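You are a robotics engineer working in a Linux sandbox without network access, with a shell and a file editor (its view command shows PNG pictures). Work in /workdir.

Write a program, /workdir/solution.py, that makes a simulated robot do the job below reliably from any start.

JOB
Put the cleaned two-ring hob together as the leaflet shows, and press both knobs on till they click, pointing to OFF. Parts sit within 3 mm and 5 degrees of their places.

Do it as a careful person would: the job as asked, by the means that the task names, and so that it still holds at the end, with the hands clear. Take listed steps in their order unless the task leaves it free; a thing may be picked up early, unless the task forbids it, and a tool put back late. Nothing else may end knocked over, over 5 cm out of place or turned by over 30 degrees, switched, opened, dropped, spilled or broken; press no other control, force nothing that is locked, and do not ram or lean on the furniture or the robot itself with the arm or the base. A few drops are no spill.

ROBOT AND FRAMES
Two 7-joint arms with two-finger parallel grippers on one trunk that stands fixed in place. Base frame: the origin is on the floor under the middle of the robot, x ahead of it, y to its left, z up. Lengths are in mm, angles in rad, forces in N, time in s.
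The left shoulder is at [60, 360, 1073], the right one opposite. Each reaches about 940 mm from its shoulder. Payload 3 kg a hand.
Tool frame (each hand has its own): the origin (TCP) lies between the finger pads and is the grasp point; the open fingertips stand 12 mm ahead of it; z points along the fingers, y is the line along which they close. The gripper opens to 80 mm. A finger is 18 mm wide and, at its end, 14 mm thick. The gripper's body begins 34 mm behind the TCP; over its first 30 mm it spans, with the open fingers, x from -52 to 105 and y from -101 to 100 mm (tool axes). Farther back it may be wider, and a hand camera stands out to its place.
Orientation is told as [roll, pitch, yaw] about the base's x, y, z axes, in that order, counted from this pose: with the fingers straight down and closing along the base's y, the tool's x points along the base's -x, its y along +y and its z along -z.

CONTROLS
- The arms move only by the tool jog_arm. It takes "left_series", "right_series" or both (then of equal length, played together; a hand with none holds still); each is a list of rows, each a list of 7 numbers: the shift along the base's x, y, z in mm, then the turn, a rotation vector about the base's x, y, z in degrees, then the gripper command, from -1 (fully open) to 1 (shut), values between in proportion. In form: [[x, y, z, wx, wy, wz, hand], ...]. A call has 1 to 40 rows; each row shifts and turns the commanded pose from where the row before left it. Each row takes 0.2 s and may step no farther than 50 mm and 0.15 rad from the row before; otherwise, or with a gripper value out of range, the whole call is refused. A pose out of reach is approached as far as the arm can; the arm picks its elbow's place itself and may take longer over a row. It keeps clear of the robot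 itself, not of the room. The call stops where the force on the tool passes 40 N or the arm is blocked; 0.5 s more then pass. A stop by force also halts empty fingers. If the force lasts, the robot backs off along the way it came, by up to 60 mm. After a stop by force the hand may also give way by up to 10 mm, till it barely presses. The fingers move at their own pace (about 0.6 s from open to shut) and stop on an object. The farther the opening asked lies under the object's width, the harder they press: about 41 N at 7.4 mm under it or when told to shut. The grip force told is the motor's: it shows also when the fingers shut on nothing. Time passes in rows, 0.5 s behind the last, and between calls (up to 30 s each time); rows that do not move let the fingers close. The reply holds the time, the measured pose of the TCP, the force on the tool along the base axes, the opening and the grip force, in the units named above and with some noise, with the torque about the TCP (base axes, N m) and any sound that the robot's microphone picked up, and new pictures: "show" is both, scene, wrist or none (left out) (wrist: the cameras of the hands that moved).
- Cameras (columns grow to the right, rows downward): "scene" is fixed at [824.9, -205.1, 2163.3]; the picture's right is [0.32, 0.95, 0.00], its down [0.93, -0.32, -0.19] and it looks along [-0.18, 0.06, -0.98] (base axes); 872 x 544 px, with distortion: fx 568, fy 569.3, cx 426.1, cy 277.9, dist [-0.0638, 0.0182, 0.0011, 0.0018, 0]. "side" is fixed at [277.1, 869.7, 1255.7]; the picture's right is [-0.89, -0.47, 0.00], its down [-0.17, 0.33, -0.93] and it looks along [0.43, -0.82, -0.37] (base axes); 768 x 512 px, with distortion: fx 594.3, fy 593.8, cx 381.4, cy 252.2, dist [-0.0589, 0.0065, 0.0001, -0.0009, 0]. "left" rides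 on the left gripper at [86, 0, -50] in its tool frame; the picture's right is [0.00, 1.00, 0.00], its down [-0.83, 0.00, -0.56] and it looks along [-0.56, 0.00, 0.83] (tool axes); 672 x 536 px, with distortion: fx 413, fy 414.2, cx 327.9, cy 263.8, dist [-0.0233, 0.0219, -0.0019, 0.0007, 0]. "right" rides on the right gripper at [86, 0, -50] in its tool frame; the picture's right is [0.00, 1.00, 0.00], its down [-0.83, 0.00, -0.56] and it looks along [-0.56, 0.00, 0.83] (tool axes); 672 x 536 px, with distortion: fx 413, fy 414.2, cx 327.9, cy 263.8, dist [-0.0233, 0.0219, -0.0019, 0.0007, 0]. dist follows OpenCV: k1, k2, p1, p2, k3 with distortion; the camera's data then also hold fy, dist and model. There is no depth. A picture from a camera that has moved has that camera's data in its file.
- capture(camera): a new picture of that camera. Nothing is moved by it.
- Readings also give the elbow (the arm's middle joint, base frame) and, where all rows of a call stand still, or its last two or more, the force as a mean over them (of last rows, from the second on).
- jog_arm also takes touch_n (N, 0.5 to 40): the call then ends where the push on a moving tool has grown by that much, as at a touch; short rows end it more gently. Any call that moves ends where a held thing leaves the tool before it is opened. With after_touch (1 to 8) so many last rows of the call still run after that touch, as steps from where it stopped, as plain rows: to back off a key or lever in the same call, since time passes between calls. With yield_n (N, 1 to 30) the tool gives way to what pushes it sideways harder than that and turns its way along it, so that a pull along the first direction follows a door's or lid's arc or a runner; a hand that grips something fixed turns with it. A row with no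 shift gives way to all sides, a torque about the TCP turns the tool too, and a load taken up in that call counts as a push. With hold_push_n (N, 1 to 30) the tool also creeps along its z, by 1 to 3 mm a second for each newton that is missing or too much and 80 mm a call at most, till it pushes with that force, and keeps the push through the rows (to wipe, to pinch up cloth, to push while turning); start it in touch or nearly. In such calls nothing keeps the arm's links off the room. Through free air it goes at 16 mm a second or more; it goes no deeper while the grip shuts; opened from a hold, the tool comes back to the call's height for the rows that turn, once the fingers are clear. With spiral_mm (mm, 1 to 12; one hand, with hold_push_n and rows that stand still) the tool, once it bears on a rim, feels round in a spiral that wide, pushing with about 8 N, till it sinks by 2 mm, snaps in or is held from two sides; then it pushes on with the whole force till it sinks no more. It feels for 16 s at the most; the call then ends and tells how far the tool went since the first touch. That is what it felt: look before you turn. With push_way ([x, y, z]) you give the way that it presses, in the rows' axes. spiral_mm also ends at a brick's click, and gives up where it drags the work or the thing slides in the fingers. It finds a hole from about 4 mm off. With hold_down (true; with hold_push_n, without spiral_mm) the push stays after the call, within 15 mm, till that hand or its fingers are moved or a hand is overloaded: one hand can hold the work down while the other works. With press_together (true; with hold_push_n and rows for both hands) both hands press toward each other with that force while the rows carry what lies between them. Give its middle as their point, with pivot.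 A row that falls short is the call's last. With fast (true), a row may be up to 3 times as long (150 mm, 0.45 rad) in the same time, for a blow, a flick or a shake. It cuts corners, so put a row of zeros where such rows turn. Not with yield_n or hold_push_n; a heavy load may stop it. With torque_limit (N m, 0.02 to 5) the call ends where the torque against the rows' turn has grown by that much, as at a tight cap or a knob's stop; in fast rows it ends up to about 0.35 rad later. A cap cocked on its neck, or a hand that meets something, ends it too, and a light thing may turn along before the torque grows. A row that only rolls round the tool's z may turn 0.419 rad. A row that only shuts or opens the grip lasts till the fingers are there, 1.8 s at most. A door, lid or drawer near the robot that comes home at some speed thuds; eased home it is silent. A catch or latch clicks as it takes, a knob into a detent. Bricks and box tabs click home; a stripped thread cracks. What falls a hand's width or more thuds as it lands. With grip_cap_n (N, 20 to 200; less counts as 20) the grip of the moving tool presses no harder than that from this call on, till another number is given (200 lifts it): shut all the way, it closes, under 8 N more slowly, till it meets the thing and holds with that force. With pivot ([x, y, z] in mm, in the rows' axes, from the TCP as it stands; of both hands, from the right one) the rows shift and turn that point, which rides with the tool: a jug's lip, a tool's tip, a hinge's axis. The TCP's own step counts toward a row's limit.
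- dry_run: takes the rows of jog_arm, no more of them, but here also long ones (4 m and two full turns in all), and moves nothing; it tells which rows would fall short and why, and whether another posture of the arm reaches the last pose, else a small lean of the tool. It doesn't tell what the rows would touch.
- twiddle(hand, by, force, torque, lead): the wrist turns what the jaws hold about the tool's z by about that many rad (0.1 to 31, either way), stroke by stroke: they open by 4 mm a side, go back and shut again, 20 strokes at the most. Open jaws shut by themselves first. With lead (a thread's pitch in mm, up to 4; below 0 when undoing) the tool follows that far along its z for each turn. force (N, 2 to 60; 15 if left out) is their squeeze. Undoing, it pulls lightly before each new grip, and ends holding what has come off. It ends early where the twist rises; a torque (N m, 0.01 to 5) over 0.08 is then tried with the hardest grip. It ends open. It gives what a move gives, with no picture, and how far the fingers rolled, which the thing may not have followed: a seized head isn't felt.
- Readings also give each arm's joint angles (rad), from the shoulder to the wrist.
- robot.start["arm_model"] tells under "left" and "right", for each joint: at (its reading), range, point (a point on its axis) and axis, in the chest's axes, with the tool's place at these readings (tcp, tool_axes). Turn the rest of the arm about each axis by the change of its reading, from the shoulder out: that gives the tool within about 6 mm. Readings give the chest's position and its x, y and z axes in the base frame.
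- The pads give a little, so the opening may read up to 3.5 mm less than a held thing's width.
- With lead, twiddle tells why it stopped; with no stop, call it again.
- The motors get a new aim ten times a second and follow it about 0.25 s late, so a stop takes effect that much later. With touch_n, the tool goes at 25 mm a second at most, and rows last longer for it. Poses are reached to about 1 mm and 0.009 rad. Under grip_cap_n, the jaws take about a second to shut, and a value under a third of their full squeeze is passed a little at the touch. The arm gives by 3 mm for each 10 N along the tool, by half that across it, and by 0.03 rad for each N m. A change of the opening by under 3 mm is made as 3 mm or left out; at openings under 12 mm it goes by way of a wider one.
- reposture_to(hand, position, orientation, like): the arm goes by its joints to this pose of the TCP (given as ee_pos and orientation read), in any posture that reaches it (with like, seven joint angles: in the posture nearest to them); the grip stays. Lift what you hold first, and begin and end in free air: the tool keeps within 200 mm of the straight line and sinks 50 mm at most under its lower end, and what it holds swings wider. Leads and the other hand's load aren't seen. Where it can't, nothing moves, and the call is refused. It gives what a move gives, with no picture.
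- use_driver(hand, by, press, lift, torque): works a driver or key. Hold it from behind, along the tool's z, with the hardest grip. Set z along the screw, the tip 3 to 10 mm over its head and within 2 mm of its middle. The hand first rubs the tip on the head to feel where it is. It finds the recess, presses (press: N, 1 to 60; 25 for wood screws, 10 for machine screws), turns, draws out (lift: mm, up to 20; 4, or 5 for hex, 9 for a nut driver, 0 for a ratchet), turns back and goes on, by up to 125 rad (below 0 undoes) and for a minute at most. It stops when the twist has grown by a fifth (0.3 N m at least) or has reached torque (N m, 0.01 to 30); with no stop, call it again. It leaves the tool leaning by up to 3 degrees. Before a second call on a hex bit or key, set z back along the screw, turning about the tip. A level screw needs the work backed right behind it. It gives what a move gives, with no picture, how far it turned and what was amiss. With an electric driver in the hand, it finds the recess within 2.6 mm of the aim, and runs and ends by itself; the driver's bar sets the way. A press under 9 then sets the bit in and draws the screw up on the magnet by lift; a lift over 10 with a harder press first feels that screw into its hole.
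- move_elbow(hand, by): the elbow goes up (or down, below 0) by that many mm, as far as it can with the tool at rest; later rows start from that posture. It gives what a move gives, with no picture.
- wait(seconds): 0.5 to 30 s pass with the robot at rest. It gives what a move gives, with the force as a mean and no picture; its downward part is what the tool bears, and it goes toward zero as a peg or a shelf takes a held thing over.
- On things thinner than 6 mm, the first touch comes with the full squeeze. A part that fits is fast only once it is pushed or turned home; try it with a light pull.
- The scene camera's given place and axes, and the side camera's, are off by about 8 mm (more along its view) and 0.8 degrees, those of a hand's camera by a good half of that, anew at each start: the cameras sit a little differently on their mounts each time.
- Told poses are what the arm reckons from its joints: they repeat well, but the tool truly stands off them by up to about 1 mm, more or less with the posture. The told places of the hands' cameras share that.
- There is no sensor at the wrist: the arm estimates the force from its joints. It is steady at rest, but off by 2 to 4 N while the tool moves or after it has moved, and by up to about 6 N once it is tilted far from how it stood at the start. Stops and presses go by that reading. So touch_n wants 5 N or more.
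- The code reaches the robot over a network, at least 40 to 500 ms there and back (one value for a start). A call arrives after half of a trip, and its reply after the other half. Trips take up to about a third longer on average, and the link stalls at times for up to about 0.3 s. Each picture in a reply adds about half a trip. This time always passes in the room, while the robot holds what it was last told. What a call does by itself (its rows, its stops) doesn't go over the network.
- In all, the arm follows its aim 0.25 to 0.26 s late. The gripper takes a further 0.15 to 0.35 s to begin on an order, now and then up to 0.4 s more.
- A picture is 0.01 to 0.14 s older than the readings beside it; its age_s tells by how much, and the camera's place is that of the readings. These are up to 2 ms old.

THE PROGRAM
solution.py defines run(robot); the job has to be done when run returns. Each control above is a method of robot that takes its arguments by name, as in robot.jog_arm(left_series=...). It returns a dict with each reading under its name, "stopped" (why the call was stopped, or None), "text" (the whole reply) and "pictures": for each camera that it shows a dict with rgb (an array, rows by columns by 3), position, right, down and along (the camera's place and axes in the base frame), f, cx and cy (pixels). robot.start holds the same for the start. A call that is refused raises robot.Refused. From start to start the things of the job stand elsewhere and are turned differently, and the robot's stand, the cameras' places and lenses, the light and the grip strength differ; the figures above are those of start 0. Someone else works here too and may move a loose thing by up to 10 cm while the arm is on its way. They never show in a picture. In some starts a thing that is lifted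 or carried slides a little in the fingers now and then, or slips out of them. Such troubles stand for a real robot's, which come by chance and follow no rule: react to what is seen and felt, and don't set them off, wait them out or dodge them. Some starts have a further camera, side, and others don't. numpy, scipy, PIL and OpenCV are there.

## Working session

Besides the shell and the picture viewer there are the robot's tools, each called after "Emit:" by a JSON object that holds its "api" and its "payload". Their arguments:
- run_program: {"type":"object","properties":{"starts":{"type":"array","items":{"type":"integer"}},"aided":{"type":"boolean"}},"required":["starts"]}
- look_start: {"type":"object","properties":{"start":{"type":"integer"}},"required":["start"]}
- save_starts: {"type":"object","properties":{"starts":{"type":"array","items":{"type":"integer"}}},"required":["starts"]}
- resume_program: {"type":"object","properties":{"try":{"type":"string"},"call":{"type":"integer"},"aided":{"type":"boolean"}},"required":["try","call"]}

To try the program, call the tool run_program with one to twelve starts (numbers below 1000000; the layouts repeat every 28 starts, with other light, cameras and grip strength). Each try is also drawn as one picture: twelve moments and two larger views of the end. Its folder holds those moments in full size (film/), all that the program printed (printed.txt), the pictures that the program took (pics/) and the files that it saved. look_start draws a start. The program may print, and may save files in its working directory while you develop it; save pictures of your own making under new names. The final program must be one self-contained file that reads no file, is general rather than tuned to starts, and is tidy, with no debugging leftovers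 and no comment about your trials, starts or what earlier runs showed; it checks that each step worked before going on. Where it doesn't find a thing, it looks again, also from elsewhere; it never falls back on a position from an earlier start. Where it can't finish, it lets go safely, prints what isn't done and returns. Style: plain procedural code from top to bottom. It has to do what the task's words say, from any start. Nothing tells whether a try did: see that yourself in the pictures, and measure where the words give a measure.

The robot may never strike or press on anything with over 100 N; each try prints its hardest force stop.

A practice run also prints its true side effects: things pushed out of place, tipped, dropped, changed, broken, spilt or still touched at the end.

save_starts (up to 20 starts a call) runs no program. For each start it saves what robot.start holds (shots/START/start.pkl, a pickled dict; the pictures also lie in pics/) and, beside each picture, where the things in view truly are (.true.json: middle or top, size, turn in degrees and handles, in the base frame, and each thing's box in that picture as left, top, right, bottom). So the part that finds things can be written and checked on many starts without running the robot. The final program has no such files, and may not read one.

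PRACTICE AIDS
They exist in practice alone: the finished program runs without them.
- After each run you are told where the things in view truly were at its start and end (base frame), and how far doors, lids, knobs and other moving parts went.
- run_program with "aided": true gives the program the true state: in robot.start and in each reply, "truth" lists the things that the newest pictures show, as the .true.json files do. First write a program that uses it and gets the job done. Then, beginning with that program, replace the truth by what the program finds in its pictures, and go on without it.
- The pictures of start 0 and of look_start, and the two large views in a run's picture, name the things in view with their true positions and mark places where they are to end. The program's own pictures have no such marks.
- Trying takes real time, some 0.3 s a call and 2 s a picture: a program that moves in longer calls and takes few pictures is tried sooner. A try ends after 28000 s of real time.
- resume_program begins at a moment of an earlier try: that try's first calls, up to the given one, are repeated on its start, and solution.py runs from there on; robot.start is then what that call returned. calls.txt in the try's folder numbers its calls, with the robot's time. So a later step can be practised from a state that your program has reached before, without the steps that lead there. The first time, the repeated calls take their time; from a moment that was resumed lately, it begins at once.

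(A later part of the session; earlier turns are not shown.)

Emit:
{"api": "run_program", "payload": {"starts": [68,69,70,71,72,73,74,75,76,77,78,79], "aided": true}}

```text
start 68: the program ran to its end; ended at 731 s after 358 calls; force stops 0; side effects: none; picture: runs/022_start68/film.png
truly, at the start (base frame, mm): large drip pan middle [851.0, 305.0, 832.0], turned -90.0 degrees; large burner head middle [654.0, -660.0, 836.0], turned -110.0 degrees; large flame ring middle [695.0, 508.0, 832.0], turned -156.0 degrees; large burner cap middle [846.0, 500.0, 830.0], turned 89.0 degrees; large pan support middle [654.0, 300.0, 861.0], turned -90.0 degrees; small drip pan middle [831.0, -455.0, 832.0], turned -90.0 degrees; small burner head middle [597.0, 447.0, 836.0], turned -50.0 degrees; small flame ring middle [729.0, -573.0, 832.0], turned -60.0 degrees; small burner cap middle [660.0, -778.0, 827.0], turned 58.0 degrees; small pan support middle [644.0, -450.0, 856.0], turned -90.0 degrees; wok ring middle [869.0, -620.0, 835.0], turned -83.0 degrees; two-ring hob knob middle [917.0, 428.0, 837.0], turned -74.0 degrees; two-ring hob knob middle [737.0, -771.0, 834.0], turned -96.0 degrees; two-ring hob middle [701.0, -90.0, 875.0], turned -90.0 degrees; leaflet middle [898.0, -80.0, 1090.0], turned -90.0 degrees; drying mat middle [750.0, 370.0, 821.0], turned -90.0 degrees
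truly, at the end (base frame, mm): large drip pan middle [730.0, 49.0, 907.0], turned -122.0 degrees; large burner head middle [724.0, 50.0, 917.0], turned -90.0 degrees; large flame ring middle [729.0, 49.0, 931.0], turned -156.0 degrees; large burner cap middle [729.0, 50.0, 948.0], turned 4.0 degrees; large pan support middle [729.0, 50.0, 936.0], turned -90.0 degrees; small drip pan middle [729.0, -215.0, 907.0], turned -45.0 degrees; small burner head middle [724.0, -214.0, 917.0], turned -90.0 degrees; small flame ring middle [729.0, -214.0, 931.0], turned -45.0 degrees; small burner cap middle [730.0, -214.0, 942.0], turned 56.0 degrees; small pan support middle [730.0, -216.0, 931.0], turned -180.0 degrees; wok ring middle [730.0, 51.0, 976.0], turned -83.0 degrees; two-ring hob knob middle [601.0, -40.0, 915.0], turned -90.0 degrees; two-ring hob knob middle [601.0, -120.0, 915.0], turned -90.0 degrees; drying mat middle [751.0, 369.0, 821.0], turned -90.0 degrees; drying mat middle [750.0, -535.0, 821.0], turned -90.0 degrees
truly, parts that move: top left dish cupboard drawer slides from 0 (shut) to 308 (open) mm: 0 at the start, 0 to 0 on the way, 0 at the end; top right dish cupboard drawer slides from 0 (shut) to 308 (open) mm: 0 at the start, 0 to 0 on the way, 0 at the end; left dish cupboard door turns from 0 (shut) to 108 (open) degrees: 0 at the start, 0 to 0 on the way, 0 at the end; right dish cupboard door turns from 0 (shut) to 108 (open) degrees: 0 at the start, 0 to 0 on the way, 0 at the end
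large drip pan: the large drip pan has slipped out of the hand
small burner cap: the small burner cap has slipped out of the hand
The hob is put together.

start 69: the program ran to its end; ended at 721 s after 315 calls; force stops 0; side effects: none; picture: runs/022_start69/film.png
truly, at the start (base frame, mm): large drip pan middle [851.0, 305.0, 832.0], turned -90.0 degrees; large burner head middle [613.0, -787.0, 833.0], turned 7.0 degrees; large flame ring middle [691.0, 455.0, 832.0], turned -90.0 degrees; large burner cap middle [786.0, 455.0, 830.0], turned -90.0 degrees; large pan support middle [654.0, 300.0, 861.0], turned -90.0 degrees; small drip pan middle [831.0, -455.0, 832.0], turned -90.0 degrees; small burner head middle [562.0, 493.0, 836.0], turned -180.0 degrees; small flame ring middle [705.0, -615.0, 832.0], turned 81.0 degrees; small burner cap middle [723.0, -695.0, 830.0], turned -49.0 degrees; small pan support middle [644.0, -450.0, 856.0], turned -90.0 degrees; wok ring middle [849.0, -704.0, 835.0], turned 11.0 degrees; two-ring hob knob middle [618.0, 479.0, 837.0], turned -179.0 degrees; two-ring hob knob middle [572.0, -706.0, 837.0], turned -160.0 degrees; two-ring hob middle [701.0, -90.0, 875.0], turned -90.0 degrees; drying mat middle [750.0, 370.0, 821.0], turned -90.0 degrees; leaflet middle [898.0, -80.0, 1090.0], turned -90.0 degrees
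truly, at the end (base frame, mm): large drip pan middle [730.0, 50.0, 907.0], turned -149.0 degrees; large burner head middle [724.0, 50.0, 917.0], turned -90.0 degrees; large flame ring middle [729.0, 49.0, 931.0], turned -30.0 degrees; large burner cap middle [729.0, 50.0, 942.0], turned -90.0 degrees; large pan support middle [729.0, 51.0, 936.0], turned -90.0 degrees; small drip pan middle [729.0, -215.0, 907.0], turned -74.0 degrees; small burner head middle [724.0, -215.0, 917.0], turned -90.0 degrees; small flame ring middle [730.0, -215.0, 931.0], turned 96.0 degrees; small burner cap middle [729.0, -215.0, 942.0], turned -55.0 degrees; small pan support middle [729.0, -215.0, 931.0], turned 0.0 degrees; wok ring middle [730.0, 51.0, 976.0], turned 14.0 degrees; two-ring hob knob middle [601.0, -40.0, 915.0], turned -90.0 degrees; two-ring hob knob middle [601.0, -120.0, 915.0], turned -90.0 degrees; drying mat middle [750.0, 370.0, 821.0], turned -90.0 degrees; drying mat middle [750.0, -535.0, 821.0], turned -90.0 degrees
truly, parts that move: top left dish cupboard drawer slides from 0 (shut) to 308 (open) mm: 0 at the start, 0 to 0 on the way, 0 at the end; top right dish cupboard drawer slides from 0 (shut) to 308 (open) mm: 0 at the start, 0 to 0 on the way, 0 at the end; right dish cupboard door turns from 0 (shut) to 108 (open) degrees: 0 at the start, 0 to 0 on the way, 0 at the end; left dish cupboard door turns from 0 (shut) to 108 (open) degrees: 0 at the start, 0 to 0 on the way, 0 at the end
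large pan support: the large pan support has slipped out of the hand
wok ring: the wok ring has slipped out of the hand
The hob is put together.

start 70: the program ran to its end; ended at 711 s after 316 calls; force stops 0; side effects: none; picture: runs/022_start70/film.png
truly, at the start (base frame, mm): large drip pan middle [851.0, 305.0, 832.0], turned -90.0 degrees; large burner head middle [757.0, -764.0, 833.0], turned 172.0 degrees; large flame ring middle [691.0, 455.0, 832.0], turned -90.0 degrees; large burner cap middle [797.0, 443.0, 830.0], turned 171.0 degrees; large pan support middle [654.0, 300.0, 861.0], turned -90.0 degrees; small drip pan middle [831.0, -455.0, 832.0], turned -90.0 degrees; small burner head middle [597.0, 447.0, 836.0], turned -50.0 degrees; small flame ring middle [649.0, -691.0, 832.0], turned 179.0 degrees; small burner cap middle [563.0, -614.0, 830.0], turned -126.0 degrees; small pan support middle [644.0, -450.0, 856.0], turned -90.0 degrees; wok ring middle [848.0, -629.0, 835.0], turned -89.0 degrees; two-ring hob knob middle [841.0, 529.0, 837.0], turned 58.0 degrees; two-ring hob knob middle [563.0, -702.0, 837.0], turned 121.0 degrees; two-ring hob middle [701.0, -90.0, 875.0], turned -90.0 degrees; drying mat middle [750.0, 370.0, 821.0], turned -90.0 degrees
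truly, at the end (base frame, mm): large drip pan middle [730.0, 49.0, 907.0], turned -150.0 degrees; large burner head middle [724.0, 50.0, 917.0], turned -90.0 degrees; large flame ring middle [729.0, 50.0, 931.0], turned -60.0 degrees; large burner cap middle [730.0, 49.0, 942.0], turned 170.0 degrees; large pan support middle [729.0, 50.0, 936.0], turned -90.0 degrees; small drip pan middle [729.0, -214.0, 907.0], turned -45.0 degrees; small burner head middle [724.0, -215.0, 917.0], turned -90.0 degrees; small flame ring middle [729.0, -215.0, 931.0], turned 180.0 degrees; small burner cap middle [730.0, -216.0, 942.0], turned -141.0 degrees; small pan support middle [730.0, -215.0, 931.0], turned 0.0 degrees; wok ring middle [729.0, 51.0, 976.0], turned -59.0 degrees; two-ring hob knob middle [601.0, -40.0, 915.0], turned -90.0 degrees; two-ring hob knob middle [601.0, -120.0, 915.0], turned -90.0 degrees; drying mat middle [750.0, 370.0, 821.0], turned -90.0 degrees; drying mat middle [750.0, -535.0, 821.0], turned -90.0 degrees
truly, parts that move: top left dish cupboard drawer slides from 0 (shut) to 308 (open) mm: 0 at the start, 0 to 0 on the way, 0 at the end; top right dish cupboard drawer slides from 0 (shut) to 308 (open) mm: 0 at the start, 0 to 0 on the way, 0 at the end; left dish cupboard door turns from 0 (shut) to 108 (open) degrees: 0 at the start, 0 to 0 on the way, 0 at the end
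The hob is put together.

start 71: the program ran to its end; ended at 778 s after 329 calls; force stops 0; side effects: none; picture: runs/022_start71/film.png
truly, at the start (base frame, mm): large drip pan middle [848.0, 312.0, 832.0], turned -91.0 degrees; large burner head middle [594.0, -608.0, 836.0], turned -51.0 degrees; large flame ring middle [685.0, 502.0, 832.0], turned -136.0 degrees; large burner cap middle [782.0, 522.0, 830.0], turned 117.0 degrees; large pan support middle [634.0, 296.0, 861.0], turned 177.0 degrees; small drip pan middle [829.0, -468.0, 832.0], turned -91.0 degrees; small burner head middle [572.0, 520.0, 836.0], turned -75.0 degrees; small flame ring middle [849.0, -580.0, 832.0], turned 99.0 degrees; small burner cap middle [703.0, -747.0, 827.0], turned 1.0 degrees; small pan support middle [642.0, -460.0, 856.0], turned -91.0 degrees; wok ring middle [855.0, -693.0, 835.0], turned -6.0 degrees; two-ring hob knob middle [831.0, 434.0, 837.0], turned 1.0 degrees; two-ring hob knob middle [745.0, -577.0, 837.0], turned 123.0 degrees; leaflet middle [898.0, -80.0, 1090.0], turned -90.0 degrees; two-ring hob middle [701.0, -90.0, 875.0], turned -90.0 degrees; drying mat middle [748.0, 379.0, 821.0], turned -91.0 degrees
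truly, at the end (base frame, mm): large drip pan middle [730.0, 50.0, 907.0], turned -137.0 degrees; large burner head middle [724.0, 51.0, 917.0], turned -90.0 degrees; large flame ring middle [729.0, 50.0, 931.0], turned -136.0 degrees; large burner cap middle [729.0, 50.0, 942.0], turned 117.0 degrees; large pan support middle [730.0, 50.0, 936.0], turned 90.0 degrees; small drip pan middle [729.0, -215.0, 907.0], turned -75.0 degrees; small burner head middle [725.0, -215.0, 917.0], turned -90.0 degrees; small flame ring middle [730.0, -215.0, 931.0], turned 144.0 degrees; small burner cap middle [730.0, -214.0, 942.0], turned -66.0 degrees; small pan support middle [729.0, -216.0, 931.0], turned -90.0 degrees; wok ring middle [729.0, 50.0, 976.0], turned 9.0 degrees; two-ring hob knob middle [601.0, -40.0, 915.0], turned -90.0 degrees; two-ring hob knob middle [601.0, -120.0, 915.0], turned -90.0 degrees; drying mat middle [749.0, 379.0, 821.0], turned -91.0 degrees; drying mat middle [747.0, -547.0, 821.0], turned -91.0 degrees
truly, parts that move: top left dish cupboard drawer slides from 0 (shut) to 308 (open) mm: 0 at the start, 0 to 0 on the way, 0 at the end; top right dish cupboard drawer slides from 0 (shut) to 308 (open) mm: 0 at the start, 0 to 0 on the way, 0 at the end; left dish cupboard door turns from 0 (shut) to 108 (open) degrees: 0 at the start, 0 to 0 on the way, 0 at the end
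large drip pan: the large drip pan has slipped out of the hand
small burner cap: the small burner cap has slipped out of the hand
small burner cap: there was no room to grip the small burner cap
The hob is put together.

start 72: the program ran to its end; ended at 640 s after 300 calls; force stops 0; side effects: none; picture: runs/022_start72/film.png
truly, at the start (base frame, mm): large drip pan middle [851.0, 305.0, 832.0], turned -90.0 degrees; large burner head middle [674.0, -805.0, 833.0], turned 157.0 degrees; large flame ring middle [670.0, 487.0, 832.0], turned 61.0 degrees; large burner cap middle [782.0, 497.0, 830.0], turned 8.0 degrees; large pan support middle [654.0, 300.0, 861.0], turned -90.0 degrees; small drip pan middle [827.0, -481.0, 832.0], turned 25.0 degrees; small burner head middle [580.0, 489.0, 836.0], turned -38.0 degrees; small flame ring middle [640.0, -596.0, 832.0], turned 59.0 degrees; small burner cap middle [580.0, -736.0, 827.0], turned -5.0 degrees; small pan support middle [644.0, -450.0, 856.0], turned -90.0 degrees; wok ring middle [861.0, -687.0, 835.0], turned 124.0 degrees; two-ring hob knob middle [869.0, 503.0, 837.0], turned 11.0 degrees; two-ring hob knob middle [568.0, -576.0, 837.0], turned 8.0 degrees; two-ring hob middle [701.0, -90.0, 875.0], turned -90.0 degrees; leaflet middle [898.0, -80.0, 1090.0], turned -90.0 degrees
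truly, at the end (base frame, mm): large drip pan middle [729.0, 50.0, 907.0], turned -150.0 degrees; large burner head middle [724.0, 50.0, 917.0], turned -91.0 degrees; large flame ring middle [729.0, 49.0, 931.0], turned 61.0 degrees; large burner cap middle [729.0, 50.0, 942.0], turned 9.0 degrees; large pan support middle [729.0, 49.0, 936.0], turned 180.0 degrees; small drip pan middle [729.0, -215.0, 907.0], turned 86.0 degrees; small burner head middle [724.0, -216.0, 917.0], turned -90.0 degrees; small flame ring middle [729.0, -216.0, 931.0], turned -1.0 degrees; small burner cap middle [729.0, -215.0, 942.0], turned -6.0 degrees; small pan support middle [729.0, -214.0, 931.0], turned 0.0 degrees; wok ring middle [730.0, 50.0, 976.0], turned 123.0 degrees; two-ring hob knob middle [601.0, -40.0, 915.0], turned -90.0 degrees; two-ring hob knob middle [601.0, -120.0, 915.0], turned -90.0 degrees; drying mat middle [750.0, 370.0, 821.0], turned -90.0 degrees; drying mat middle [750.0, -535.0, 821.0], turned -90.0 degrees
truly, parts that move: top left dish cupboard drawer slides from 0 (shut) to 308 (open) mm: 0 at the start, 0 to 0 on the way, 0 at the end; top right dish cupboard drawer slides from 0 (shut) to 308 (open) mm: 0 at the start, 0 to 0 on the way, 0 at the end; right dish cupboard door turns from 0 (shut) to 108 (open) degrees: 0 at the start, 0 to 0 on the way, 0 at the end; left dish cupboard door turns from 0 (shut) to 108 (open) degrees: 0 at the start, 0 to 0 on the way, 0 at the end
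The hob is put together.

start 73: the program ran to its end; ended at 707 s after 323 calls; force stops 0; side effects: none; picture: runs/022_start73/film.png
truly, at the start (base frame, mm): large drip pan middle [841.0, 304.0, 832.0], turned -89.0 degrees; large burner head middle [706.0, -754.0, 833.0], turned 88.0 degrees; large flame ring middle [660.0, 490.0, 832.0], turned -40.0 degrees; large burner cap middle [781.0, 503.0, 830.0], turned -79.0 degrees; large pan support middle [644.0, 295.0, 861.0], turned -89.0 degrees; small drip pan middle [853.0, -467.0, 832.0], turned 174.0 degrees; small burner head middle [555.0, 473.0, 836.0], turned 133.0 degrees; small flame ring middle [684.0, -614.0, 832.0], turned -1.0 degrees; small burner cap middle [595.0, -746.0, 827.0], turned -38.0 degrees; small pan support middle [644.0, -450.0, 856.0], turned -90.0 degrees; wok ring middle [833.0, -713.0, 835.0], turned 175.0 degrees; two-ring hob knob middle [864.0, 481.0, 837.0], turned 168.0 degrees; two-ring hob knob middle [558.0, -648.0, 837.0], turned 122.0 degrees; two-ring hob middle [701.0, -90.0, 875.0], turned -90.0 degrees; leaflet middle [898.0, -80.0, 1090.0], turned -90.0 degrees; drying mat middle [739.0, 367.0, 821.0], turned -89.0 degrees
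truly, at the end (base frame, mm): large drip pan middle [730.0, 50.0, 907.0], turned -149.0 degrees; large burner head middle [724.0, 50.0, 917.0], turned -90.0 degrees; large flame ring middle [729.0, 50.0, 931.0], turned -40.0 degrees; large burner cap middle [729.0, 49.0, 942.0], turned -79.0 degrees; large pan support middle [730.0, 50.0, 936.0], turned -90.0 degrees; small drip pan middle [729.0, -215.0, 907.0], turned -142.0 degrees; small burner head middle [725.0, -215.0, 917.0], turned -89.0 degrees; small flame ring middle [729.0, -216.0, 931.0], turned -17.0 degrees; small burner cap middle [730.0, -216.0, 942.0], turned -108.0 degrees; small pan support middle [729.0, -215.0, 931.0], turned -90.0 degrees; wok ring middle [730.0, 50.0, 976.0], turned -152.0 degrees; two-ring hob knob middle [601.0, -40.0, 915.0], turned -90.0 degrees; two-ring hob knob middle [601.0, -120.0, 915.0], turned -90.0 degrees; drying mat middle [739.0, 367.0, 821.0], turned -89.0 degrees; drying mat middle [750.0, -535.0, 821.0], turned -90.0 degrees
truly, parts that move: top left dish cupboard drawer slides from 0 (shut) to 308 (open) mm: 0 at the start, 0 to 0 on the way, 0 at the end; top right dish cupboard drawer slides from 0 (shut) to 308 (open) mm: 0 at the start, 0 to 0 on the way, 0 at the end; left dish cupboard door turns from 0 (shut) to 108 (open) degrees: 0 at the start, 0 to 0 on the way, 0 at the end; right dish cupboard door turns from 0 (shut) to 108 (open) degrees: 0 at the start, 0 to 0 on the way, 0 at the end
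small burner cap: the small burner cap has slipped out of the hand
small burner cap: the small burner cap has slipped out of the hand
The hob is put together.

start 74: the program ran to its end; ended at 629 s after 288 calls; force stops 0; side effects: none; picture: runs/022_start74/film.png
truly, at the start (base frame, mm): large drip pan middle [851.0, 305.0, 832.0], turned -90.0 degrees; large burner head middle [589.0, -790.0, 833.0], turned 100.0 degrees; large flame ring middle [694.0, 499.0, 832.0], turned -54.0 degrees; large burner cap middle [838.0, 519.0, 830.0], turned 87.0 degrees; large pan support middle [654.0, 300.0, 861.0], turned -90.0 degrees; small drip pan middle [831.0, -455.0, 832.0], turned -90.0 degrees; small burner head middle [569.0, 477.0, 836.0], turned -172.0 degrees; small flame ring middle [703.0, -685.0, 832.0], turned 144.0 degrees; small burner cap middle [694.0, -772.0, 827.0], turned 5.0 degrees; small pan support middle [644.0, -450.0, 856.0], turned -90.0 degrees; wok ring middle [831.0, -615.0, 835.0], turned 88.0 degrees; two-ring hob knob middle [823.0, 446.0, 837.0], turned -123.0 degrees; two-ring hob knob middle [670.0, -613.0, 837.0], turned 78.0 degrees; two-ring hob middle [701.0, -90.0, 875.0], turned -90.0 degrees; leaflet middle [898.0, -80.0, 1090.0], turned -90.0 degrees; drying mat middle [750.0, 370.0, 821.0], turned -90.0 degrees
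truly, at the end (base frame, mm): large drip pan middle [729.0, 50.0, 907.0], turned -150.0 degrees; large burner head middle [724.0, 50.0, 917.0], turned -90.0 degrees; large flame ring middle [729.0, 50.0, 931.0], turned -54.0 degrees; large burner cap middle [730.0, 50.0, 942.0], turned 57.0 degrees; large pan support middle [729.0, 51.0, 936.0], turned 0.0 degrees; small drip pan middle [730.0, -215.0, 907.0], turned -45.0 degrees; small burner head middle [725.0, -215.0, 917.0], turned -90.0 degrees; small flame ring middle [729.0, -215.0, 931.0], turned 144.0 degrees; small burner cap middle [730.0, -216.0, 942.0], turned 5.0 degrees; small pan support middle [730.0, -215.0, 931.0], turned -90.0 degrees; wok ring middle [730.0, 51.0, 976.0], turned 150.0 degrees; two-ring hob knob middle [601.0, -40.0, 915.0], turned -90.0 degrees; two-ring hob knob middle [601.0, -120.0, 915.0], turned -90.0 degrees; drying mat middle [751.0, 370.0, 821.0], turned -90.0 degrees; drying mat middle [751.0, -535.0, 821.0], turned -90.0 degrees
truly, parts that move: top left dish cupboard drawer slides from 0 (shut) to 308 (open) mm: 0 at the start, 0 to 0 on the way, 0 at the end; top right dish cupboard drawer slides from 0 (shut) to 308 (open) mm: 0 at the start, 0 to 0 on the way, 0 at the end; right dish cupboard door turns from 0 (shut) to 108 (open) degrees: 0 at the start, 0 to 0 on the way, 0 at the end; left dish cupboard door turns from 0 (shut) to 108 (open) degrees: 0 at the start, 0 to 0 on the way, 0 at the end
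The hob is put together.

start 75: the program ran to its end; ended at 609 s after 282 calls; force stops 0; side effects: none; picture: runs/022_start75/film.png
truly, at the start (base frame, mm): large drip pan middle [851.0, 205.0, 832.0], turned -90.0 degrees; large burner head middle [597.0, -698.0, 836.0], turned -50.0 degrees; large flame ring middle [691.0, 355.0, 832.0], turned -90.0 degrees; large burner cap middle [783.0, 387.0, 830.0], turned 176.0 degrees; large pan support middle [654.0, 200.0, 861.0], turned -90.0 degrees; small drip pan middle [831.0, -555.0, 832.0], turned -90.0 degrees; small burner head middle [610.0, 371.0, 836.0], turned 7.0 degrees; small flame ring middle [581.0, -791.0, 832.0], turned -20.0 degrees; small burner cap middle [695.0, -683.0, 830.0], turned -92.0 degrees; small pan support middle [660.0, -558.0, 856.0], turned 96.0 degrees; wok ring middle [863.0, -757.0, 835.0], turned 19.0 degrees; two-ring hob knob middle [861.0, 375.0, 837.0], turned 78.0 degrees; two-ring hob knob middle [652.0, -798.0, 837.0], turned 136.0 degrees; leaflet middle [898.0, -180.0, 1090.0], turned -90.0 degrees; two-ring hob middle [701.0, -190.0, 875.0], turned -90.0 degrees
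truly, at the end (base frame, mm): large drip pan middle [730.0, -51.0, 907.0], turned -149.0 degrees; large burner head middle [724.0, -50.0, 917.0], turned -90.0 degrees; large flame ring middle [730.0, -51.0, 931.0], turned -60.0 degrees; large burner cap middle [729.0, -51.0, 942.0], turned 175.0 degrees; large pan support middle [728.0, -50.0, 936.0], turned -90.0 degrees; small drip pan middle [729.0, -315.0, 907.0], turned -45.0 degrees; small burner head middle [724.0, -315.0, 917.0], turned -90.0 degrees; small flame ring middle [729.0, -315.0, 931.0], turned -20.0 degrees; small burner cap middle [729.0, -315.0, 942.0], turned -168.0 degrees; small pan support middle [729.0, -315.0, 931.0], turned 90.0 degrees; wok ring middle [731.0, -50.0, 976.0], turned 107.0 degrees; two-ring hob knob middle [601.0, -140.0, 915.0], turned -90.0 degrees; two-ring hob knob middle [601.0, -220.0, 915.0], turned -90.0 degrees; two-ring hob middle [701.0, -190.0, 875.0], turned -90.0 degrees; drying mat middle [750.0, 270.0, 821.0], turned -90.0 degrees; drying mat middle [750.0, -635.0, 821.0], turned -90.0 degrees
truly, parts that move: top left dish cupboard drawer slides from 0 (shut) to 308 (open) mm: 0 at the start, 0 to 0 on the way, 0 at the end; top right dish cupboard drawer slides from 0 (shut) to 308 (open) mm: 0 at the start, 0 to 0 on the way, 0 at the end
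The hob is put together.

start 76: the program ran to its end; ended at 972 s after 437 calls; force stops 0; side effects: none; picture: runs/022_start76/film.png
truly, at the start (base frame, mm): large drip pan middle [851.0, 305.0, 832.0], turned -90.0 degrees; large burner head middle [594.0, -589.0, 836.0], turned 10.0 degrees; large flame ring middle [666.0, 478.0, 832.0], turned 112.0 degrees; large burner cap middle [771.0, 491.0, 830.0], turned 168.0 degrees; large pan support middle [654.0, 300.0, 861.0], turned -90.0 degrees; small drip pan middle [825.0, -465.0, 832.0], turned 2.0 degrees; small burner head middle [579.0, 444.0, 836.0], turned 108.0 degrees; small flame ring middle [762.0, -741.0, 829.0], turned 6.0 degrees; small burner cap middle [681.0, -691.0, 830.0], turned -159.0 degrees; small pan support middle [644.0, -450.0, 856.0], turned -90.0 degrees; wok ring middle [861.0, -615.0, 835.0], turned 0.0 degrees; two-ring hob knob middle [873.0, 526.0, 837.0], turned -135.0 degrees; two-ring hob knob middle [604.0, -689.0, 837.0], turned 36.0 degrees; drying mat middle [750.0, 370.0, 821.0], turned -90.0 degrees; two-ring hob middle [701.0, -90.0, 875.0], turned -90.0 degrees; leaflet middle [898.0, -80.0, 1090.0], turned -90.0 degrees
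truly, at the end (base frame, mm): large drip pan middle [728.0, 51.0, 907.0], turned -150.0 degrees; large burner head middle [725.0, 50.0, 917.0], turned -90.0 degrees; large flame ring middle [729.0, 50.0, 931.0], turned 112.0 degrees; large burner cap middle [729.0, 51.0, 942.0], turned 168.0 degrees; large pan support middle [730.0, 50.0, 936.0], turned 0.0 degrees; small drip pan middle [730.0, -215.0, 907.0], turned 47.0 degrees; small burner head middle [725.0, -214.0, 917.0], turned -90.0 degrees; small flame ring middle [729.0, -215.0, 931.0], turned 6.0 degrees; small burner cap middle [729.0, -215.0, 942.0], turned -159.0 degrees; small pan support middle [729.0, -215.0, 931.0], turned 0.0 degrees; wok ring middle [730.0, 50.0, 976.0], turned 90.0 degrees; two-ring hob knob middle [601.0, -40.0, 915.0], turned -89.0 degrees; two-ring hob knob middle [601.0, -120.0, 915.0], turned -90.0 degrees; drying mat middle [750.0, 370.0, 821.0], turned -90.0 degrees; drying mat middle [750.0, -535.0, 821.0], turned -90.0 degrees
truly, parts that move: top left dish cupboard drawer slides from 0 (shut) to 308 (open) mm: 0 at the start, 0 to 0 on the way, 0 at the end; top right dish cupboard drawer slides from 0 (shut) to 308 (open) mm: 0 at the start, 0 to 0 on the way, 0 at the end; left dish cupboard door turns from 0 (shut) to 108 (open) degrees: 0 at the start, 0 to 0 on the way, 0 at the end
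right knob: the right knob was not seen well enough to grip it
right knob: the right knob was not seen well enough to grip it
right knob: there was no room to grip the right knob
The hob is put together.

start 77: the program ran to its end; ended at 683 s after 320 calls; force stops 0; side effects: none; picture: runs/022_start77/film.png
truly, at the start (base frame, mm): large drip pan middle [851.0, 255.0, 832.0], turned -90.0 degrees; large burner head middle [590.0, -748.0, 836.0], turned -105.0 degrees; large flame ring middle [691.0, 405.0, 832.0], turned -90.0 degrees; large burner cap middle [783.0, 387.0, 830.0], turned 178.0 degrees; large pan support middle [614.0, 234.0, 861.0], turned 91.0 degrees; small drip pan middle [831.0, -505.0, 832.0], turned -90.0 degrees; small burner head middle [611.0, 447.0, 836.0], turned -115.0 degrees; small flame ring middle [746.0, -627.0, 832.0], turned -145.0 degrees; small burner cap middle [736.0, -807.0, 827.0], turned -137.0 degrees; small pan support middle [644.0, -500.0, 856.0], turned -90.0 degrees; wok ring middle [860.0, -761.0, 835.0], turned -81.0 degrees; two-ring hob knob middle [900.0, 429.0, 837.0], turned -43.0 degrees; two-ring hob knob middle [747.0, -709.0, 837.0], turned 56.0 degrees; drying mat middle [750.0, 320.0, 821.0], turned -90.0 degrees; two-ring hob middle [701.0, -140.0, 875.0], turned -90.0 degrees; leaflet middle [898.0, -130.0, 1090.0], turned -90.0 degrees
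truly, at the end (base frame, mm): large drip pan middle [729.0, -1.0, 907.0], turned -106.0 degrees; large burner head middle [724.0, 0.0, 917.0], turned -90.0 degrees; large flame ring middle [729.0, 0.0, 931.0], turned -120.0 degrees; large burner cap middle [729.0, 0.0, 942.0], turned 149.0 degrees; large pan support middle [729.0, 0.0, 936.0], turned 90.0 degrees; small drip pan middle [729.0, -266.0, 907.0], turned -46.0 degrees; small burner head middle [724.0, -265.0, 917.0], turned -90.0 degrees; small flame ring middle [729.0, -265.0, 931.0], turned -145.0 degrees; small burner cap middle [729.0, -265.0, 942.0], turned -124.0 degrees; small pan support middle [729.0, -265.0, 931.0], turned 0.0 degrees; wok ring middle [729.0, 1.0, 976.0], turned -110.0 degrees; two-ring hob knob middle [601.0, -90.0, 915.0], turned -90.0 degrees; two-ring hob knob middle [601.0, -170.0, 915.0], turned -90.0 degrees; drying mat middle [750.0, 320.0, 821.0], turned -90.0 degrees; drying mat middle [750.0, -585.0, 821.0], turned -90.0 degrees; two-ring hob middle [701.0, -140.0, 875.0], turned -90.0 degrees
truly, parts that move: top left dish cupboard drawer slides from 0 (shut) to 308 (open) mm: 0 at the start, 0 to 0 on the way, 0 at the end; top right dish cupboard drawer slides from 0 (shut) to 308 (open) mm: 0 at the start, 0 to 0 on the way, 0 at the end
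small burner head: the small burner head has slipped out of the hand
The hob is put together.

start 78: the program ran to its end; ended at 797 s after 328 calls; force stops 0; side effects: none; picture: runs/022_start78/film.png
truly, at the start (base frame, mm): large drip pan middle [851.0, 305.0, 832.0], turned -90.0 degrees; large burner head middle [867.0, -751.0, 833.0], turned -16.0 degrees; large flame ring middle [691.0, 455.0, 832.0], turned -90.0 degrees; large burner cap middle [914.0, 485.0, 830.0], turned 101.0 degrees; large pan support middle [654.0, 300.0, 861.0], turned -90.0 degrees; small drip pan middle [831.0, -455.0, 832.0], turned -90.0 degrees; small burner head middle [578.0, 476.0, 836.0], turned -77.0 degrees; small flame ring middle [555.0, -588.0, 832.0], turned -2.0 degrees; small burner cap middle [728.0, -584.0, 830.0], turned 49.0 degrees; small pan support middle [644.0, -450.0, 856.0], turned -90.0 degrees; wok ring middle [861.0, -615.0, 835.0], turned 0.0 degrees; two-ring hob knob middle [794.0, 524.0, 837.0], turned -158.0 degrees; two-ring hob knob middle [704.0, -793.0, 834.0], turned 143.0 degrees; leaflet middle [898.0, -80.0, 1090.0], turned -90.0 degrees; two-ring hob middle [701.0, -90.0, 875.0], turned -90.0 degrees
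truly, at the end (base frame, mm): large drip pan middle [729.0, 49.0, 907.0], turned -150.0 degrees; large burner head middle [725.0, 50.0, 917.0], turned -91.0 degrees; large flame ring middle [729.0, 50.0, 931.0], turned -64.0 degrees; large burner cap middle [729.0, 50.0, 942.0], turned 79.0 degrees; large pan support middle [730.0, 50.0, 936.0], turned -90.0 degrees; small drip pan middle [729.0, -215.0, 907.0], turned -46.0 degrees; small burner head middle [725.0, -215.0, 917.0], turned -89.0 degrees; small flame ring middle [730.0, -215.0, 931.0], turned -2.0 degrees; small burner cap middle [730.0, -215.0, 942.0], turned 63.0 degrees; small pan support middle [729.0, -215.0, 931.0], turned -180.0 degrees; wok ring middle [729.0, 50.0, 976.0], turned 14.0 degrees; two-ring hob knob middle [601.0, -40.0, 915.0], turned -90.0 degrees; two-ring hob knob middle [601.0, -120.0, 915.0], turned -90.0 degrees; drying mat middle [750.0, 370.0, 821.0], turned -90.0 degrees; drying mat middle [750.0, -535.0, 821.0], turned -90.0 degrees
truly, parts that move: top left dish cupboard drawer slides from 0 (shut) to 308 (open) mm: 0 at the start, 0 to 0 on the way, 0 at the end; top right dish cupboard drawer slides from 0 (shut) to 308 (open) mm: 0 at the start, 0 to 0 on the way, 0 at the end; left dish cupboard door turns from 0 (shut) to 108 (open) degrees: 0 at the start, 0 to 0 on the way, 0 at the end; right dish cupboard door turns from 0 (shut) to 108 (open) degrees: 0 at the start, 0 to 0 on the way, 0 at the end
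large burner head: there was no room to grip the large burner head
large burner head: there was no room to grip the large burner head
large burner cap: the large burner cap does not go down into its place
wok ring: the wok ring has slipped out of the hand
The hob is put together.

start 79: the program ran to its end; ended at 649 s after 294 calls; force stops 0; side effects: none; picture: runs/022_start79/film.png
truly, at the start (base frame, mm): large drip pan middle [854.0, 312.0, 832.0], turned -11.0 degrees; large burner head middle [604.0, -758.0, 833.0], turned -153.0 degrees; large flame ring middle [691.0, 455.0, 832.0], turned -90.0 degrees; large burner cap middle [786.0, 455.0, 830.0], turned -90.0 degrees; large pan support middle [654.0, 300.0, 861.0], turned -90.0 degrees; small drip pan middle [831.0, -455.0, 832.0], turned -90.0 degrees; small burner head middle [617.0, 477.0, 836.0], turned -10.0 degrees; small flame ring middle [559.0, -621.0, 832.0], turned -9.0 degrees; small burner cap middle [691.0, -590.0, 830.0], turned -109.0 degrees; small pan support middle [644.0, -450.0, 856.0], turned -90.0 degrees; wok ring middle [869.0, -646.0, 835.0], turned 21.0 degrees; two-ring hob knob middle [742.0, 520.0, 837.0], turned 161.0 degrees; two-ring hob knob middle [699.0, -766.0, 834.0], turned -22.0 degrees; two-ring hob middle [701.0, -90.0, 875.0], turned -90.0 degrees; leaflet middle [898.0, -80.0, 1090.0], turned -90.0 degrees; drying mat middle [750.0, -535.0, 821.0], turned -90.0 degrees
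truly, at the end (base frame, mm): large drip pan middle [730.0, 50.0, 907.0], turned -69.0 degrees; large burner head middle [724.0, 50.0, 917.0], turned -90.0 degrees; large flame ring middle [730.0, 50.0, 931.0], turned -60.0 degrees; large burner cap middle [730.0, 50.0, 942.0], turned -90.0 degrees; large pan support middle [729.0, 51.0, 936.0], turned 0.0 degrees; small drip pan middle [729.0, -215.0, 907.0], turned -46.0 degrees; small burner head middle [725.0, -215.0, 917.0], turned -90.0 degrees; small flame ring middle [730.0, -214.0, 931.0], turned -9.0 degrees; small burner cap middle [729.0, -214.0, 942.0], turned -79.0 degrees; small pan support middle [729.0, -214.0, 931.0], turned -90.0 degrees; wok ring middle [729.0, 51.0, 976.0], turned 22.0 degrees; two-ring hob knob middle [601.0, -40.0, 915.0], turned -90.0 degrees; two-ring hob knob middle [601.0, -120.0, 915.0], turned -90.0 degrees; drying mat middle [750.0, 370.0, 821.0], turned -90.0 degrees; drying mat middle [750.0, -535.0, 821.0], turned -90.0 degrees
truly, parts that move: top left dish cupboard drawer slides from 0 (shut) to 308 (open) mm: 0 at the start, 0 to 0 on the way, 0 at the end; top right dish cupboard drawer slides from 0 (shut) to 308 (open) mm: 0 at the start, 0 to 0 on the way, 0 at the end; right dish cupboard door turns from 0 (shut) to 108 (open) degrees: 0 at the start, 0 to 0 on the way, 0 at the end; left dish cupboard door turns from 0 (shut) to 108 (open) degrees: 0 at the start, 0 to 0 on the way, 0 at the end
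The hob is put together.
```

```bash
cd /workdir; grep -h VERDICT runs/022*/log.txt; awk '/^== large burner cap/,/^== small burner cap/' runs/022_start68/log.txt | cut -c1-230
```

```text
VERDICT ['large burner cap [0. 0. 6.] yaw 0 tilt 180']
VERDICT ok
VERDICT ok
VERDICT ok
VERDICT ok
VERDICT ok
VERDICT ok
VERDICT ok
VERDICT ok
VERDICT ok
VERDICT ok
VERDICT ok
== large burner cap call 172 t 361.9 cpu 52
   pick plan ('left', '(844.8,497.5,840.0 y2.1 t5.1)', 60, 'seat', 'reach 693')
   look v48 q0.63 (846.9,499.2,840.5 y135.5 t179.8) moved [ 0.7  0.9 18.6]  ERR [-0.1  0.2  3.5] dyaw 0 ttilt 0
   pick plan ('left', '(845.9,499.1,840.9 y2.2 t8.2)', 60, 'hand over', 'reach 683')
      #177 l {'touch_n': 8} [845.9 499.  840.5] F [1.9, 0.0, 2.2] gap 79.8  []
   hold v49 q0.52 gap 59.2 (846.5,499.4,865.4 y154.8 t178.3) change [-0.1 -0.2 -0.4] [ 0.5 -1.7 -0.1]  ERR [-0.7  0.5  3.4] dyaw 0 ttilt 0
  HAND OVER left call 180
   hold v50 q0.45 gap 59.2 (644.7,18.7,1072.1 y44.1 t88.6) change [0.8 0.3 0.6] [-1.7  0.4 -0. ]  ERR [0.6 2.8 0.2] dyaw 0 ttilt 92
      #186 r {'touch_n': 8} [ 643.8    1.3 1072.5] F [1.4, 2.3, -1.2] gap 79.8  []
   hold v52 q0.46 gap 58.9 (644.7,21.1,1071.4 y47.5 t90.9) change [-0.  -0.6 -1.6] [4.1 1.  0. ]  ERR [ 1.   5.1 -0.7] dyaw 0 ttilt 92
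   hold v53 q0.43 gap 58.9 (728.5,49.4,950.6 y90.1 t2.0) change [-0.2 -0.  -1.4] [2.2 0.2 0. ]  ERR [ 1.8 -0.6 -7.4] dyaw 0 ttilt 177
      #195 r {'touch_n': 6} [726.3  49.  955.3] F [1.0, 0.9, 2.0] gap 58.9  []
   lowered to (726.2,49.1,956.5 y0.0 t6.4) miss [ 0.1 -0.1 -1.2] reach 677
   look v54 q0.71 (728.3,49.1,955.1 y165.7 t179.8) moved [-0.9 -0.2 20.8]  ERR [ 0.3 -0.9  0.2] dyaw 0 ttilt 180
   look v55 q0.82 (728.4,48.8,955.4 y69.9 t178.9) moved [ 0.1 -0.3  0.3]  ERR [ 0.3 -1.1  0.4] dyaw 0 ttilt 180
   seat False (-0.7,-0.5,19.9 y69.9 t178.9)
   pick plan ('left', '(728.4,48.8,955.9 y0.0 t1.1)', 60, 'hand over', 'reach 659')
   look v56 q0.63 (727.7,49.5,936.3 y90.0 t0.3) moved [ -0.7   0.7 -19.1]  ERR [-0.3 -0.5 -4.7] dyaw 0 ttilt 180
   pick plan ('left', '(727.7,49.5,954.5 y0.0 t0.3)', 60, 'seat', 'reach 653')
      #207 l {'touch_n': 8} [728.3  49.7 955.2] F [1.4, 0.4, 0.5] gap 80.0  []
   hold v57 q0.47 gap 58.9 (727.3,49.7,961.3 y90.0 t0.6) change [ 0.   0.7 -0.6] [-0.3 -0.2 -0.1]  ERR [ 0.2 -0.3 -4.7] dyaw 0 ttilt 180
   hold v58 q0.43 gap 58.9 (729.0,49.9,951.4 y89.6 t0.6) change [0.2 0.  0. ] [-0.3 -0.5 -0. ]  ERR [-0.1 -0.2 -4.7] dyaw 0 ttilt 179
      #214 l {'touch_n': 6} [730.   50.2 955.4] F [1.7, 0.5, 2.4] gap 58.6 stopped in row 8 (left hand): the force on the tool changed by as much as was asked; the commanded pose now li []
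   lowered to (729.9,49.7,953.3 y-0.0 t0.9) miss [0.1 0.5 2.1] reach 657
   look v59 q0.62 (729.2,50.2,936.0 y90.0 t0.7) moved [ 0.2 -0.1 -0.6]  ERR [ 0.2  0.1 -5. ] dyaw 0 ttilt 180
   seat True (0.3,0.5,1.4 y90.1 t0.7)
== small burner cap call 219 t 454.4 cpu 56
```

```bash
cd /workdir; awk '/^== right knob/,/^end/' runs/022_start76/log.txt | cut -c1-200
```

```text
== right knob call 273 t 579.6 cpu 57
   pick plan ('right', '(606.1,-690.5,847.3 y128.0 t1.1)', 12, 'seat', 'reach 553')
   look v70 q0.53 (604.3,-688.8,823.5 y125.7 t0.4) moved [-1.3  1.8  2.2]  ERR [0.4 0.1 0.8] dyaw -0 ttilt 0
  find_again right knob (605.6,-690.6,821.3 y128.0 t1.1)
   look v72 q0.73 (605.3,-688.8,820.5 y127.7 t3.1) moved [-5.1 -0.7  4.7]  ERR [ 2.  -0.  -2.2] dyaw 2 ttilt 0
  found (605.3,-688.8,820.5 y127.7 t3.1) pics 71 72 cpu 1
   pick plan ('right', '(606.6,-689.2,846.5 y127.7 t3.1)', 12, 'seat', 'reach 561')
   look v73 q0.50 (604.3,-689.0,823.8 y126.0 t0.2) moved [-1.  -0.2  3.3]  ERR [0.3 0.  1.1] dyaw -0 ttilt 0
  find_again right knob (605.3,-688.8,820.5 y127.7 t3.1)
   look v75 q0.71 (604.4,-689.0,823.7 y123.7 t1.0) moved [-2.  -0.7  2.7]  ERR [ 0.2 -0.1  1.1] dyaw -2 ttilt 0
  found (604.4,-689.0,823.7 y123.7 t1.0) pics 74 75 cpu 1
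   pick plan ('right', '(604.1,-689.2,849.7 y123.7 t1.0)', 12, 'seat', 'reach 547')
   look v76 q0.40 (604.2,-689.1,823.9 y125.3 t0.1) moved [-0.2 -0.1  0.2]  ERR [ 0.2 -0.1  1.2] dyaw -1 ttilt 0
  find_again right knob (604.4,-689.0,823.7 y123.7 t1.0)
   look v78 q0.71 (604.4,-688.9,823.5 y123.6 t0.9) moved [-2.4 -0.3  2.6]  ERR [ 0.2 -0.   0.8] dyaw -2 ttilt 0
  found (604.4,-688.9,823.5 y123.6 t0.9) pics 77 78 cpu 1
   pick plan ('right', '(604.1,-689.1,849.5 y123.6 t0.9)', 12, 'seat', 'reach 547')
   look v79 q0.40 (604.1,-688.9,824.1 y125.4 t0.3) moved [-0.2 -0.1  0.6]  ERR [0.2 0.  1.4] dyaw -1 ttilt 0
  find_again right knob (604.4,-688.9,823.5 y123.6 t0.9)
   look v81 q0.70 (604.5,-689.1,823.2 y123.7 t0.8) moved [-2.  -0.9  2. ]  ERR [ 0.3 -0.3  0.5] dyaw -2 ttilt 0
  found (604.5,-689.1,823.2 y123.7 t0.8) pics 80 81 cpu 1
   pick plan ('right', '(604.2,-689.4,849.2 y123.7 t0.8)', 12, 'seat', 'reach 548')
   look v82 q0.40 (604.3,-689.0,823.6 y125.3 t0.4) moved [-0.1  0.1  0.4]  ERR [ 0.4 -0.1  0.9] dyaw -1 ttilt 0
  find_again right knob (604.5,-689.1,823.2 y123.7 t0.8)
   look v84 q0.70 (604.6,-688.9,823.4 y123.7 t0.7) moved [-2.1 -0.7  2.1]  ERR [0.5 0.  0.7] dyaw -2 ttilt 0
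  found (604.6,-688.9,823.4 y123.7 t0.7) pics 83 84 cpu 1
   pick plan ('right', '(604.4,-689.1,849.4 y123.7 t0.7)', 12, 'seat', 'reach 547')
   look v85 q0.40 (604.2,-688.9,823.2 y125.4 t0.7) moved [-0.4 -0.  -0.2]  ERR [ 0.3 -0.   0.5] dyaw -1 ttilt 0
  find_again right knob (604.6,-688.9,823.4 y123.7 t0.7)
   look v87 q0.71 (604.4,-689.1,823.7 y123.4 t1.2) moved [-2.2 -1.1  2.3]  ERR [ 0.1 -0.3  1. ] dyaw -3 ttilt 0
  found (604.4,-689.1,823.7 y123.4 t1.2) pics 86 87 cpu 1
PRINT right knob: the right knob was not seen well enough to grip it
      #325 reposture_to {'hand': 'right', 'position': [560.0, -420, 1130], 'orientation': [0, 0, 0], 'like': [0, 0.3, 0, 2, 0, 1.2, 0]} None
   pick plan ('right', '(603.9,-689.4,849.7 y123.4 t1.2)', 12, 'seat', 'reach 546')
   look v88 q0.41 (604.3,-689.1,823.6 y125.5 t0.2) moved [-0.1  0.  -0.1]  ERR [ 0.3 -0.1  1. ] dyaw -1 ttilt 0
  find_again right knob (604.4,-689.1,823.7 y123.4 t1.2)
   look v90 q0.71 (604.7,-688.5,823.2 y123.9 t1.0) moved [-1.8 -0.8  2.1]  ERR [0.5 0.3 0.5] dyaw -2 ttilt 0
  found (604.7,-688.5,823.2 y123.9 t1.0) pics 89 90 cpu 1
   pick plan ('right', '(604.4,-688.8,849.2 y123.9 t1.0)', 12, 'seat', 'reach 547')
   look v91 q0.41 (604.3,-688.9,823.6 y125.6 t0.2) moved [-0.5 -0.4  0.4]  ERR [0.3 0.1 0.9] dyaw -0 ttilt 0
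  find_again right knob (604.7,-688.5,823.2 y123.9 t1.0)
   look v93 q0.71 (604.6,-688.4,823.5 y123.6 t1.1) moved [-1.9 -0.1  2.7]  ERR [0.4 0.4 0.8] dyaw -2 ttilt 0
  found (604.6,-688.4,823.5 y123.6 t1.1) pics 92 93 cpu 1
   pick plan ('right', '(604.2,-688.8,849.5 y123.6 t1.1)', 12, 'seat', 'reach 547')
   look v94 q0.40 (604.1,-689.0,823.6 y125.5 t0.2) moved [-0.5 -0.5  0.2]  ERR [0.2 0.  1. ] dyaw -0 ttilt 0
  find_again right knob (604.6,-688.4,823.5 y123.6 t1.1)
   look v96 q0.74 (604.6,-688.8,823.0 y123.5 t1.0) moved [-2.1 -0.3  2.1]  ERR [0.4 0.1 0.3] dyaw -2 ttilt 0
  found (604.6,-688.8,823.0 y123.5 t1.0) pics 95 96 cpu 1
   pick plan ('right', '(604.3,-689.1,849.0 y123.5 t1.0)', 12, 'seat', 'reach 547')
   look v97 q0.41 (604.2,-688.9,823.8 y125.3 t0.2) moved [-0.4 -0.1  0.8]  ERR [0.2 0.1 1.1] dyaw -1 ttilt 0
  find_again right knob (604.6,-688.8,823.0 y123.5 t1.0)
   look v99 q0.73 (604.4,-688.6,823.5 y123.4 t1.0) moved [-2.7  0.1  2.7]  ERR [0.2 0.2 0.9] dyaw -3 ttilt 0
  found (604.4,-688.6,823.5 y123.4 t1.0) pics 98 99 cpu 1
   pick plan ('right', '(604.1,-688.9,849.5 y123.4 t1.0)', 12, 'seat', 'reach 546')
   look v100 q0.40 (604.4,-689.1,823.8 y125.3 t0.1) moved [-0.1 -0.5  0.2]  ERR [ 0.3 -0.1  1.1] dyaw -1 ttilt 0
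  find_again right knob (604.4,-688.6,823.5 y123.4 t1.0)
   look v102 q0.72 (604.7,-688.7,823.1 y124.2 t0.7) moved [-1.8 -0.4  2.1]  ERR [0.6 0.2 0.4] dyaw -2 ttilt 0
  found (604.7,-688.7,823.1 y124.2 t0.7) pics 101 102 cpu 1
   pick plan ('right', '(604.5,-689.0,849.1 y124.2 t0.7)', 12, 'seat', 'reach 548')
   look v103 q0.40 (604.3,-689.1,823.7 y125.4 t0.2) moved [-0.4 -0.4  0.7]  ERR [ 0.3 -0.1  1.1] dyaw -1 ttilt 0
  find_again right knob (604.7,-688.7,823.1 y124.2 t0.7)
   look v105 q0.73 (604.4,-688.8,823.1 y123.6 t1.0) moved [-2.  -0.5  2.3]  ERR [0.2 0.1 0.4] dyaw -2 ttilt 0
  found (604.4,-688.8,823.1 y123.6 t1.0) pics 104 105 cpu 1
PRINT right knob: the right knob was not seen well enough to grip it
   pick plan ('right', '(604.1,-689.0,849.1 y123.6 t1.0)', 12, 'seat', 'reach 547')
   look v106 q0.40 (604.6,-689.5,824.3 y125.5 t0.4) moved [ 0.1 -0.8  1.3]  ERR [ 0.6 -0.4  1.7] dyaw -1 ttilt 0
  find_again right knob (604.4,-688.8,823.1 y123.6 t1.0)
   look v108 q0.71 (605.5,-688.5,819.5 y128.0 t3.6) moved [-4.6  0.1  3.8]  ERR [ 2.4  0.4 -3.2] dyaw 2 ttilt 0
  found (605.5,-688.5,819.5 y128.0 t3.6) pics 107 108 cpu 1
   pick plan ('right', '(607.1,-688.7,845.4 y128.0 t3.6)', 12, 'seat', 'reach 563')
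   look v109 q0.50 (604.4,-689.0,823.4 y126.0 t0.2) moved [-1.1 -0.5  4. ]  ERR [0.4 0.  0.8] dyaw -0 ttilt 0
  find_again right knob (605.5,-688.5,819.5 y128.0 t3.6)
   look v111 q0.71 (604.5,-688.9,823.2 y123.9 t0.8) moved [-2.2 -0.7  2.1]  ERR [ 0.4 -0.   0.5] dyaw -2 ttilt 0
  found (604.5,-688.9,823.2 y123.9 t0.8) pics 110 111 cpu 1
   pick plan ('right', '(604.3,-689.2,849.2 y123.9 t0.8)', 12, 'seat', 'reach 548')
   look v112 q0.40 (602.7,-686.8,821.1 y125.1 t2.2) moved [-1.8  2.1 -2.1]  ERR [-1.6  2.7 -1.6] dyaw -1 ttilt 0
  find_again right knob (604.5,-688.9,823.2 y123.9 t0.8)
   look v114 q0.73 (604.6,-689.0,823.1 y124.4 t0.7) moved [-1.5 -0.8  2.1]  ERR [ 0.5 -0.1  0.4] dyaw -2 ttilt 0
  found (604.6,-689.0,823.1 y124.4 t0.7) pics 113 114 cpu 1
   pick plan ('right', '(604.4,-689.2,849.1 y124.4 t0.7)', 12, 'seat', 'reach 548')
   look v115 q0.44 (599.9,-679.2,815.6 y128.9 t3.0) moved [-4.7  9.7 -7.5]  ERR [-4.3  9.1 -7.1] dyaw 3 ttilt 0
   pick plan ('right', '(599.5,-680.5,841.5 y128.9 t3.0)', 12, 'seat', 'reach 543')
   look v116 q0.53 (617.8,-688.2,827.0 y128.5 t82.1) moved [17.9 -9.  11.4]  ERR [ 3.4 -8.8 -8.1] dyaw 3 ttilt 0
   pick plan None
PRINT right knob: there was no room to grip the right knob
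      #405 reposture_to {'hand': 'right', 'position': [560.0, -420, 1130], 'orientation': [0, 0, 0], 'like': [0, 0.3, 0, 2, 0, 1.2, 0]} None
  find_again right knob (617.8,-688.2,827.0 y128.5 t82.1)
   look v118 q0.72 (604.8,-688.8,822.7 y124.0 t0.7) moved [-1.7 -0.4  1.5]  ERR [0.7 0.  0. ] dyaw -2 ttilt 0
  found (604.8,-688.8,822.7 y124.0 t0.7) pics 117 118 cpu 1
   pick plan ('right', '(604.6,-689.1,848.7 y124.0 t0.7)', 12, 'seat', 'reach 548')
   look v119 q0.40 (604.5,-689.5,824.1 y125.8 t0.4) moved [-0.3 -0.7  1.4]  ERR [ 0.5 -0.4  1.4] dyaw -0 ttilt 0
  find_again right knob (604.8,-688.8,822.7 y124.0 t0.7)
   look v121 q0.77 (604.3,-688.6,823.7 y127.1 t0.6) moved [-2.5 -0.2  2.6]  ERR [0.4 0.5 1. ] dyaw 1 ttilt 0
  found (604.3,-688.6,823.7 y127.1 t0.6) pics 120 121 cpu 1
   pick plan ('right', '(604.6,-688.5,849.7 y127.1 t0.6)', 12, 'seat', 'reach 550')
   look v122 q0.50 (604.5,-689.0,823.4 y125.6 t0.6) moved [ 0.2 -0.4 -0.3]  ERR [0.3 0.1 0.7] dyaw -0 ttilt 0
   pick plan ('right', '(604.2,-688.8,849.4 y125.6 t0.6)', 12, 'seat', 'reach 546')
      #422 r {'touch_n': 8} [ 605.  -688.9  849.5] F [-0.3, -0.6, -1.2] gap 33.8  []
   hold v123 q0.42 gap 11.4 (604.4,-689.1,848.8 y126.0 t0.2) change [0.4 0.  0.4] [ 0.1 -0.4  0.5]  ERR [ 0.3 -0.   1.1] dyaw 0 ttilt 0
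   hold v124 q0.83 gap 11.4 (602.3,-120.5,922.9 y0.1 t0.1) change [ 0.1  0.1 -0.2] [ 0.2 -0.1  0. ]  ERR [0.3 0.4 0.2] dyaw 0 ttilt 0
      #429 r {'touch_n': 6} [ 601.2 -120.2  927.9] F [-0.4, -0.5, -0.8] gap 11.4 stopped in row 9 (right hand): the force on the tool changed by as much as was asked; the commanded pose now l []
   lowered to (600.9,-119.0,925.8 y-0.5 t0.6) miss [ 0.3 -1.2  2.1] reach 510
      #430 r {'hold_push_n': 24} [ 600.6 -119.8  926.5] F [-11.9, -4.9, 23.3] gap 11.4  ['heard: snap']
      SHORT #432 right goal (600.7,-119.8,951.5 y-0.4 t0.2) now (601.2,-119.8,938.8 y-0.4 t0.9) q [0.14, 0.309, 0.291, 2.032, -0.126, 0.831, 0.51] elbow [226.0, -312.8, 1350.0] reach 511 ["right joint
   look v125 q0.87 (601.2,-120.1,900.4 y-0.2 t0.3) moved [ 0.1 -0.3 -0.3]  ERR [ 0.1 -0.1 -0.3] dyaw -0 ttilt 0
   seat True (-0.0,-1.0,0.4 y-0.2 t0.3)
PRINT The hob is put together.
VERDICT ok
end call 436 cpu 108
```

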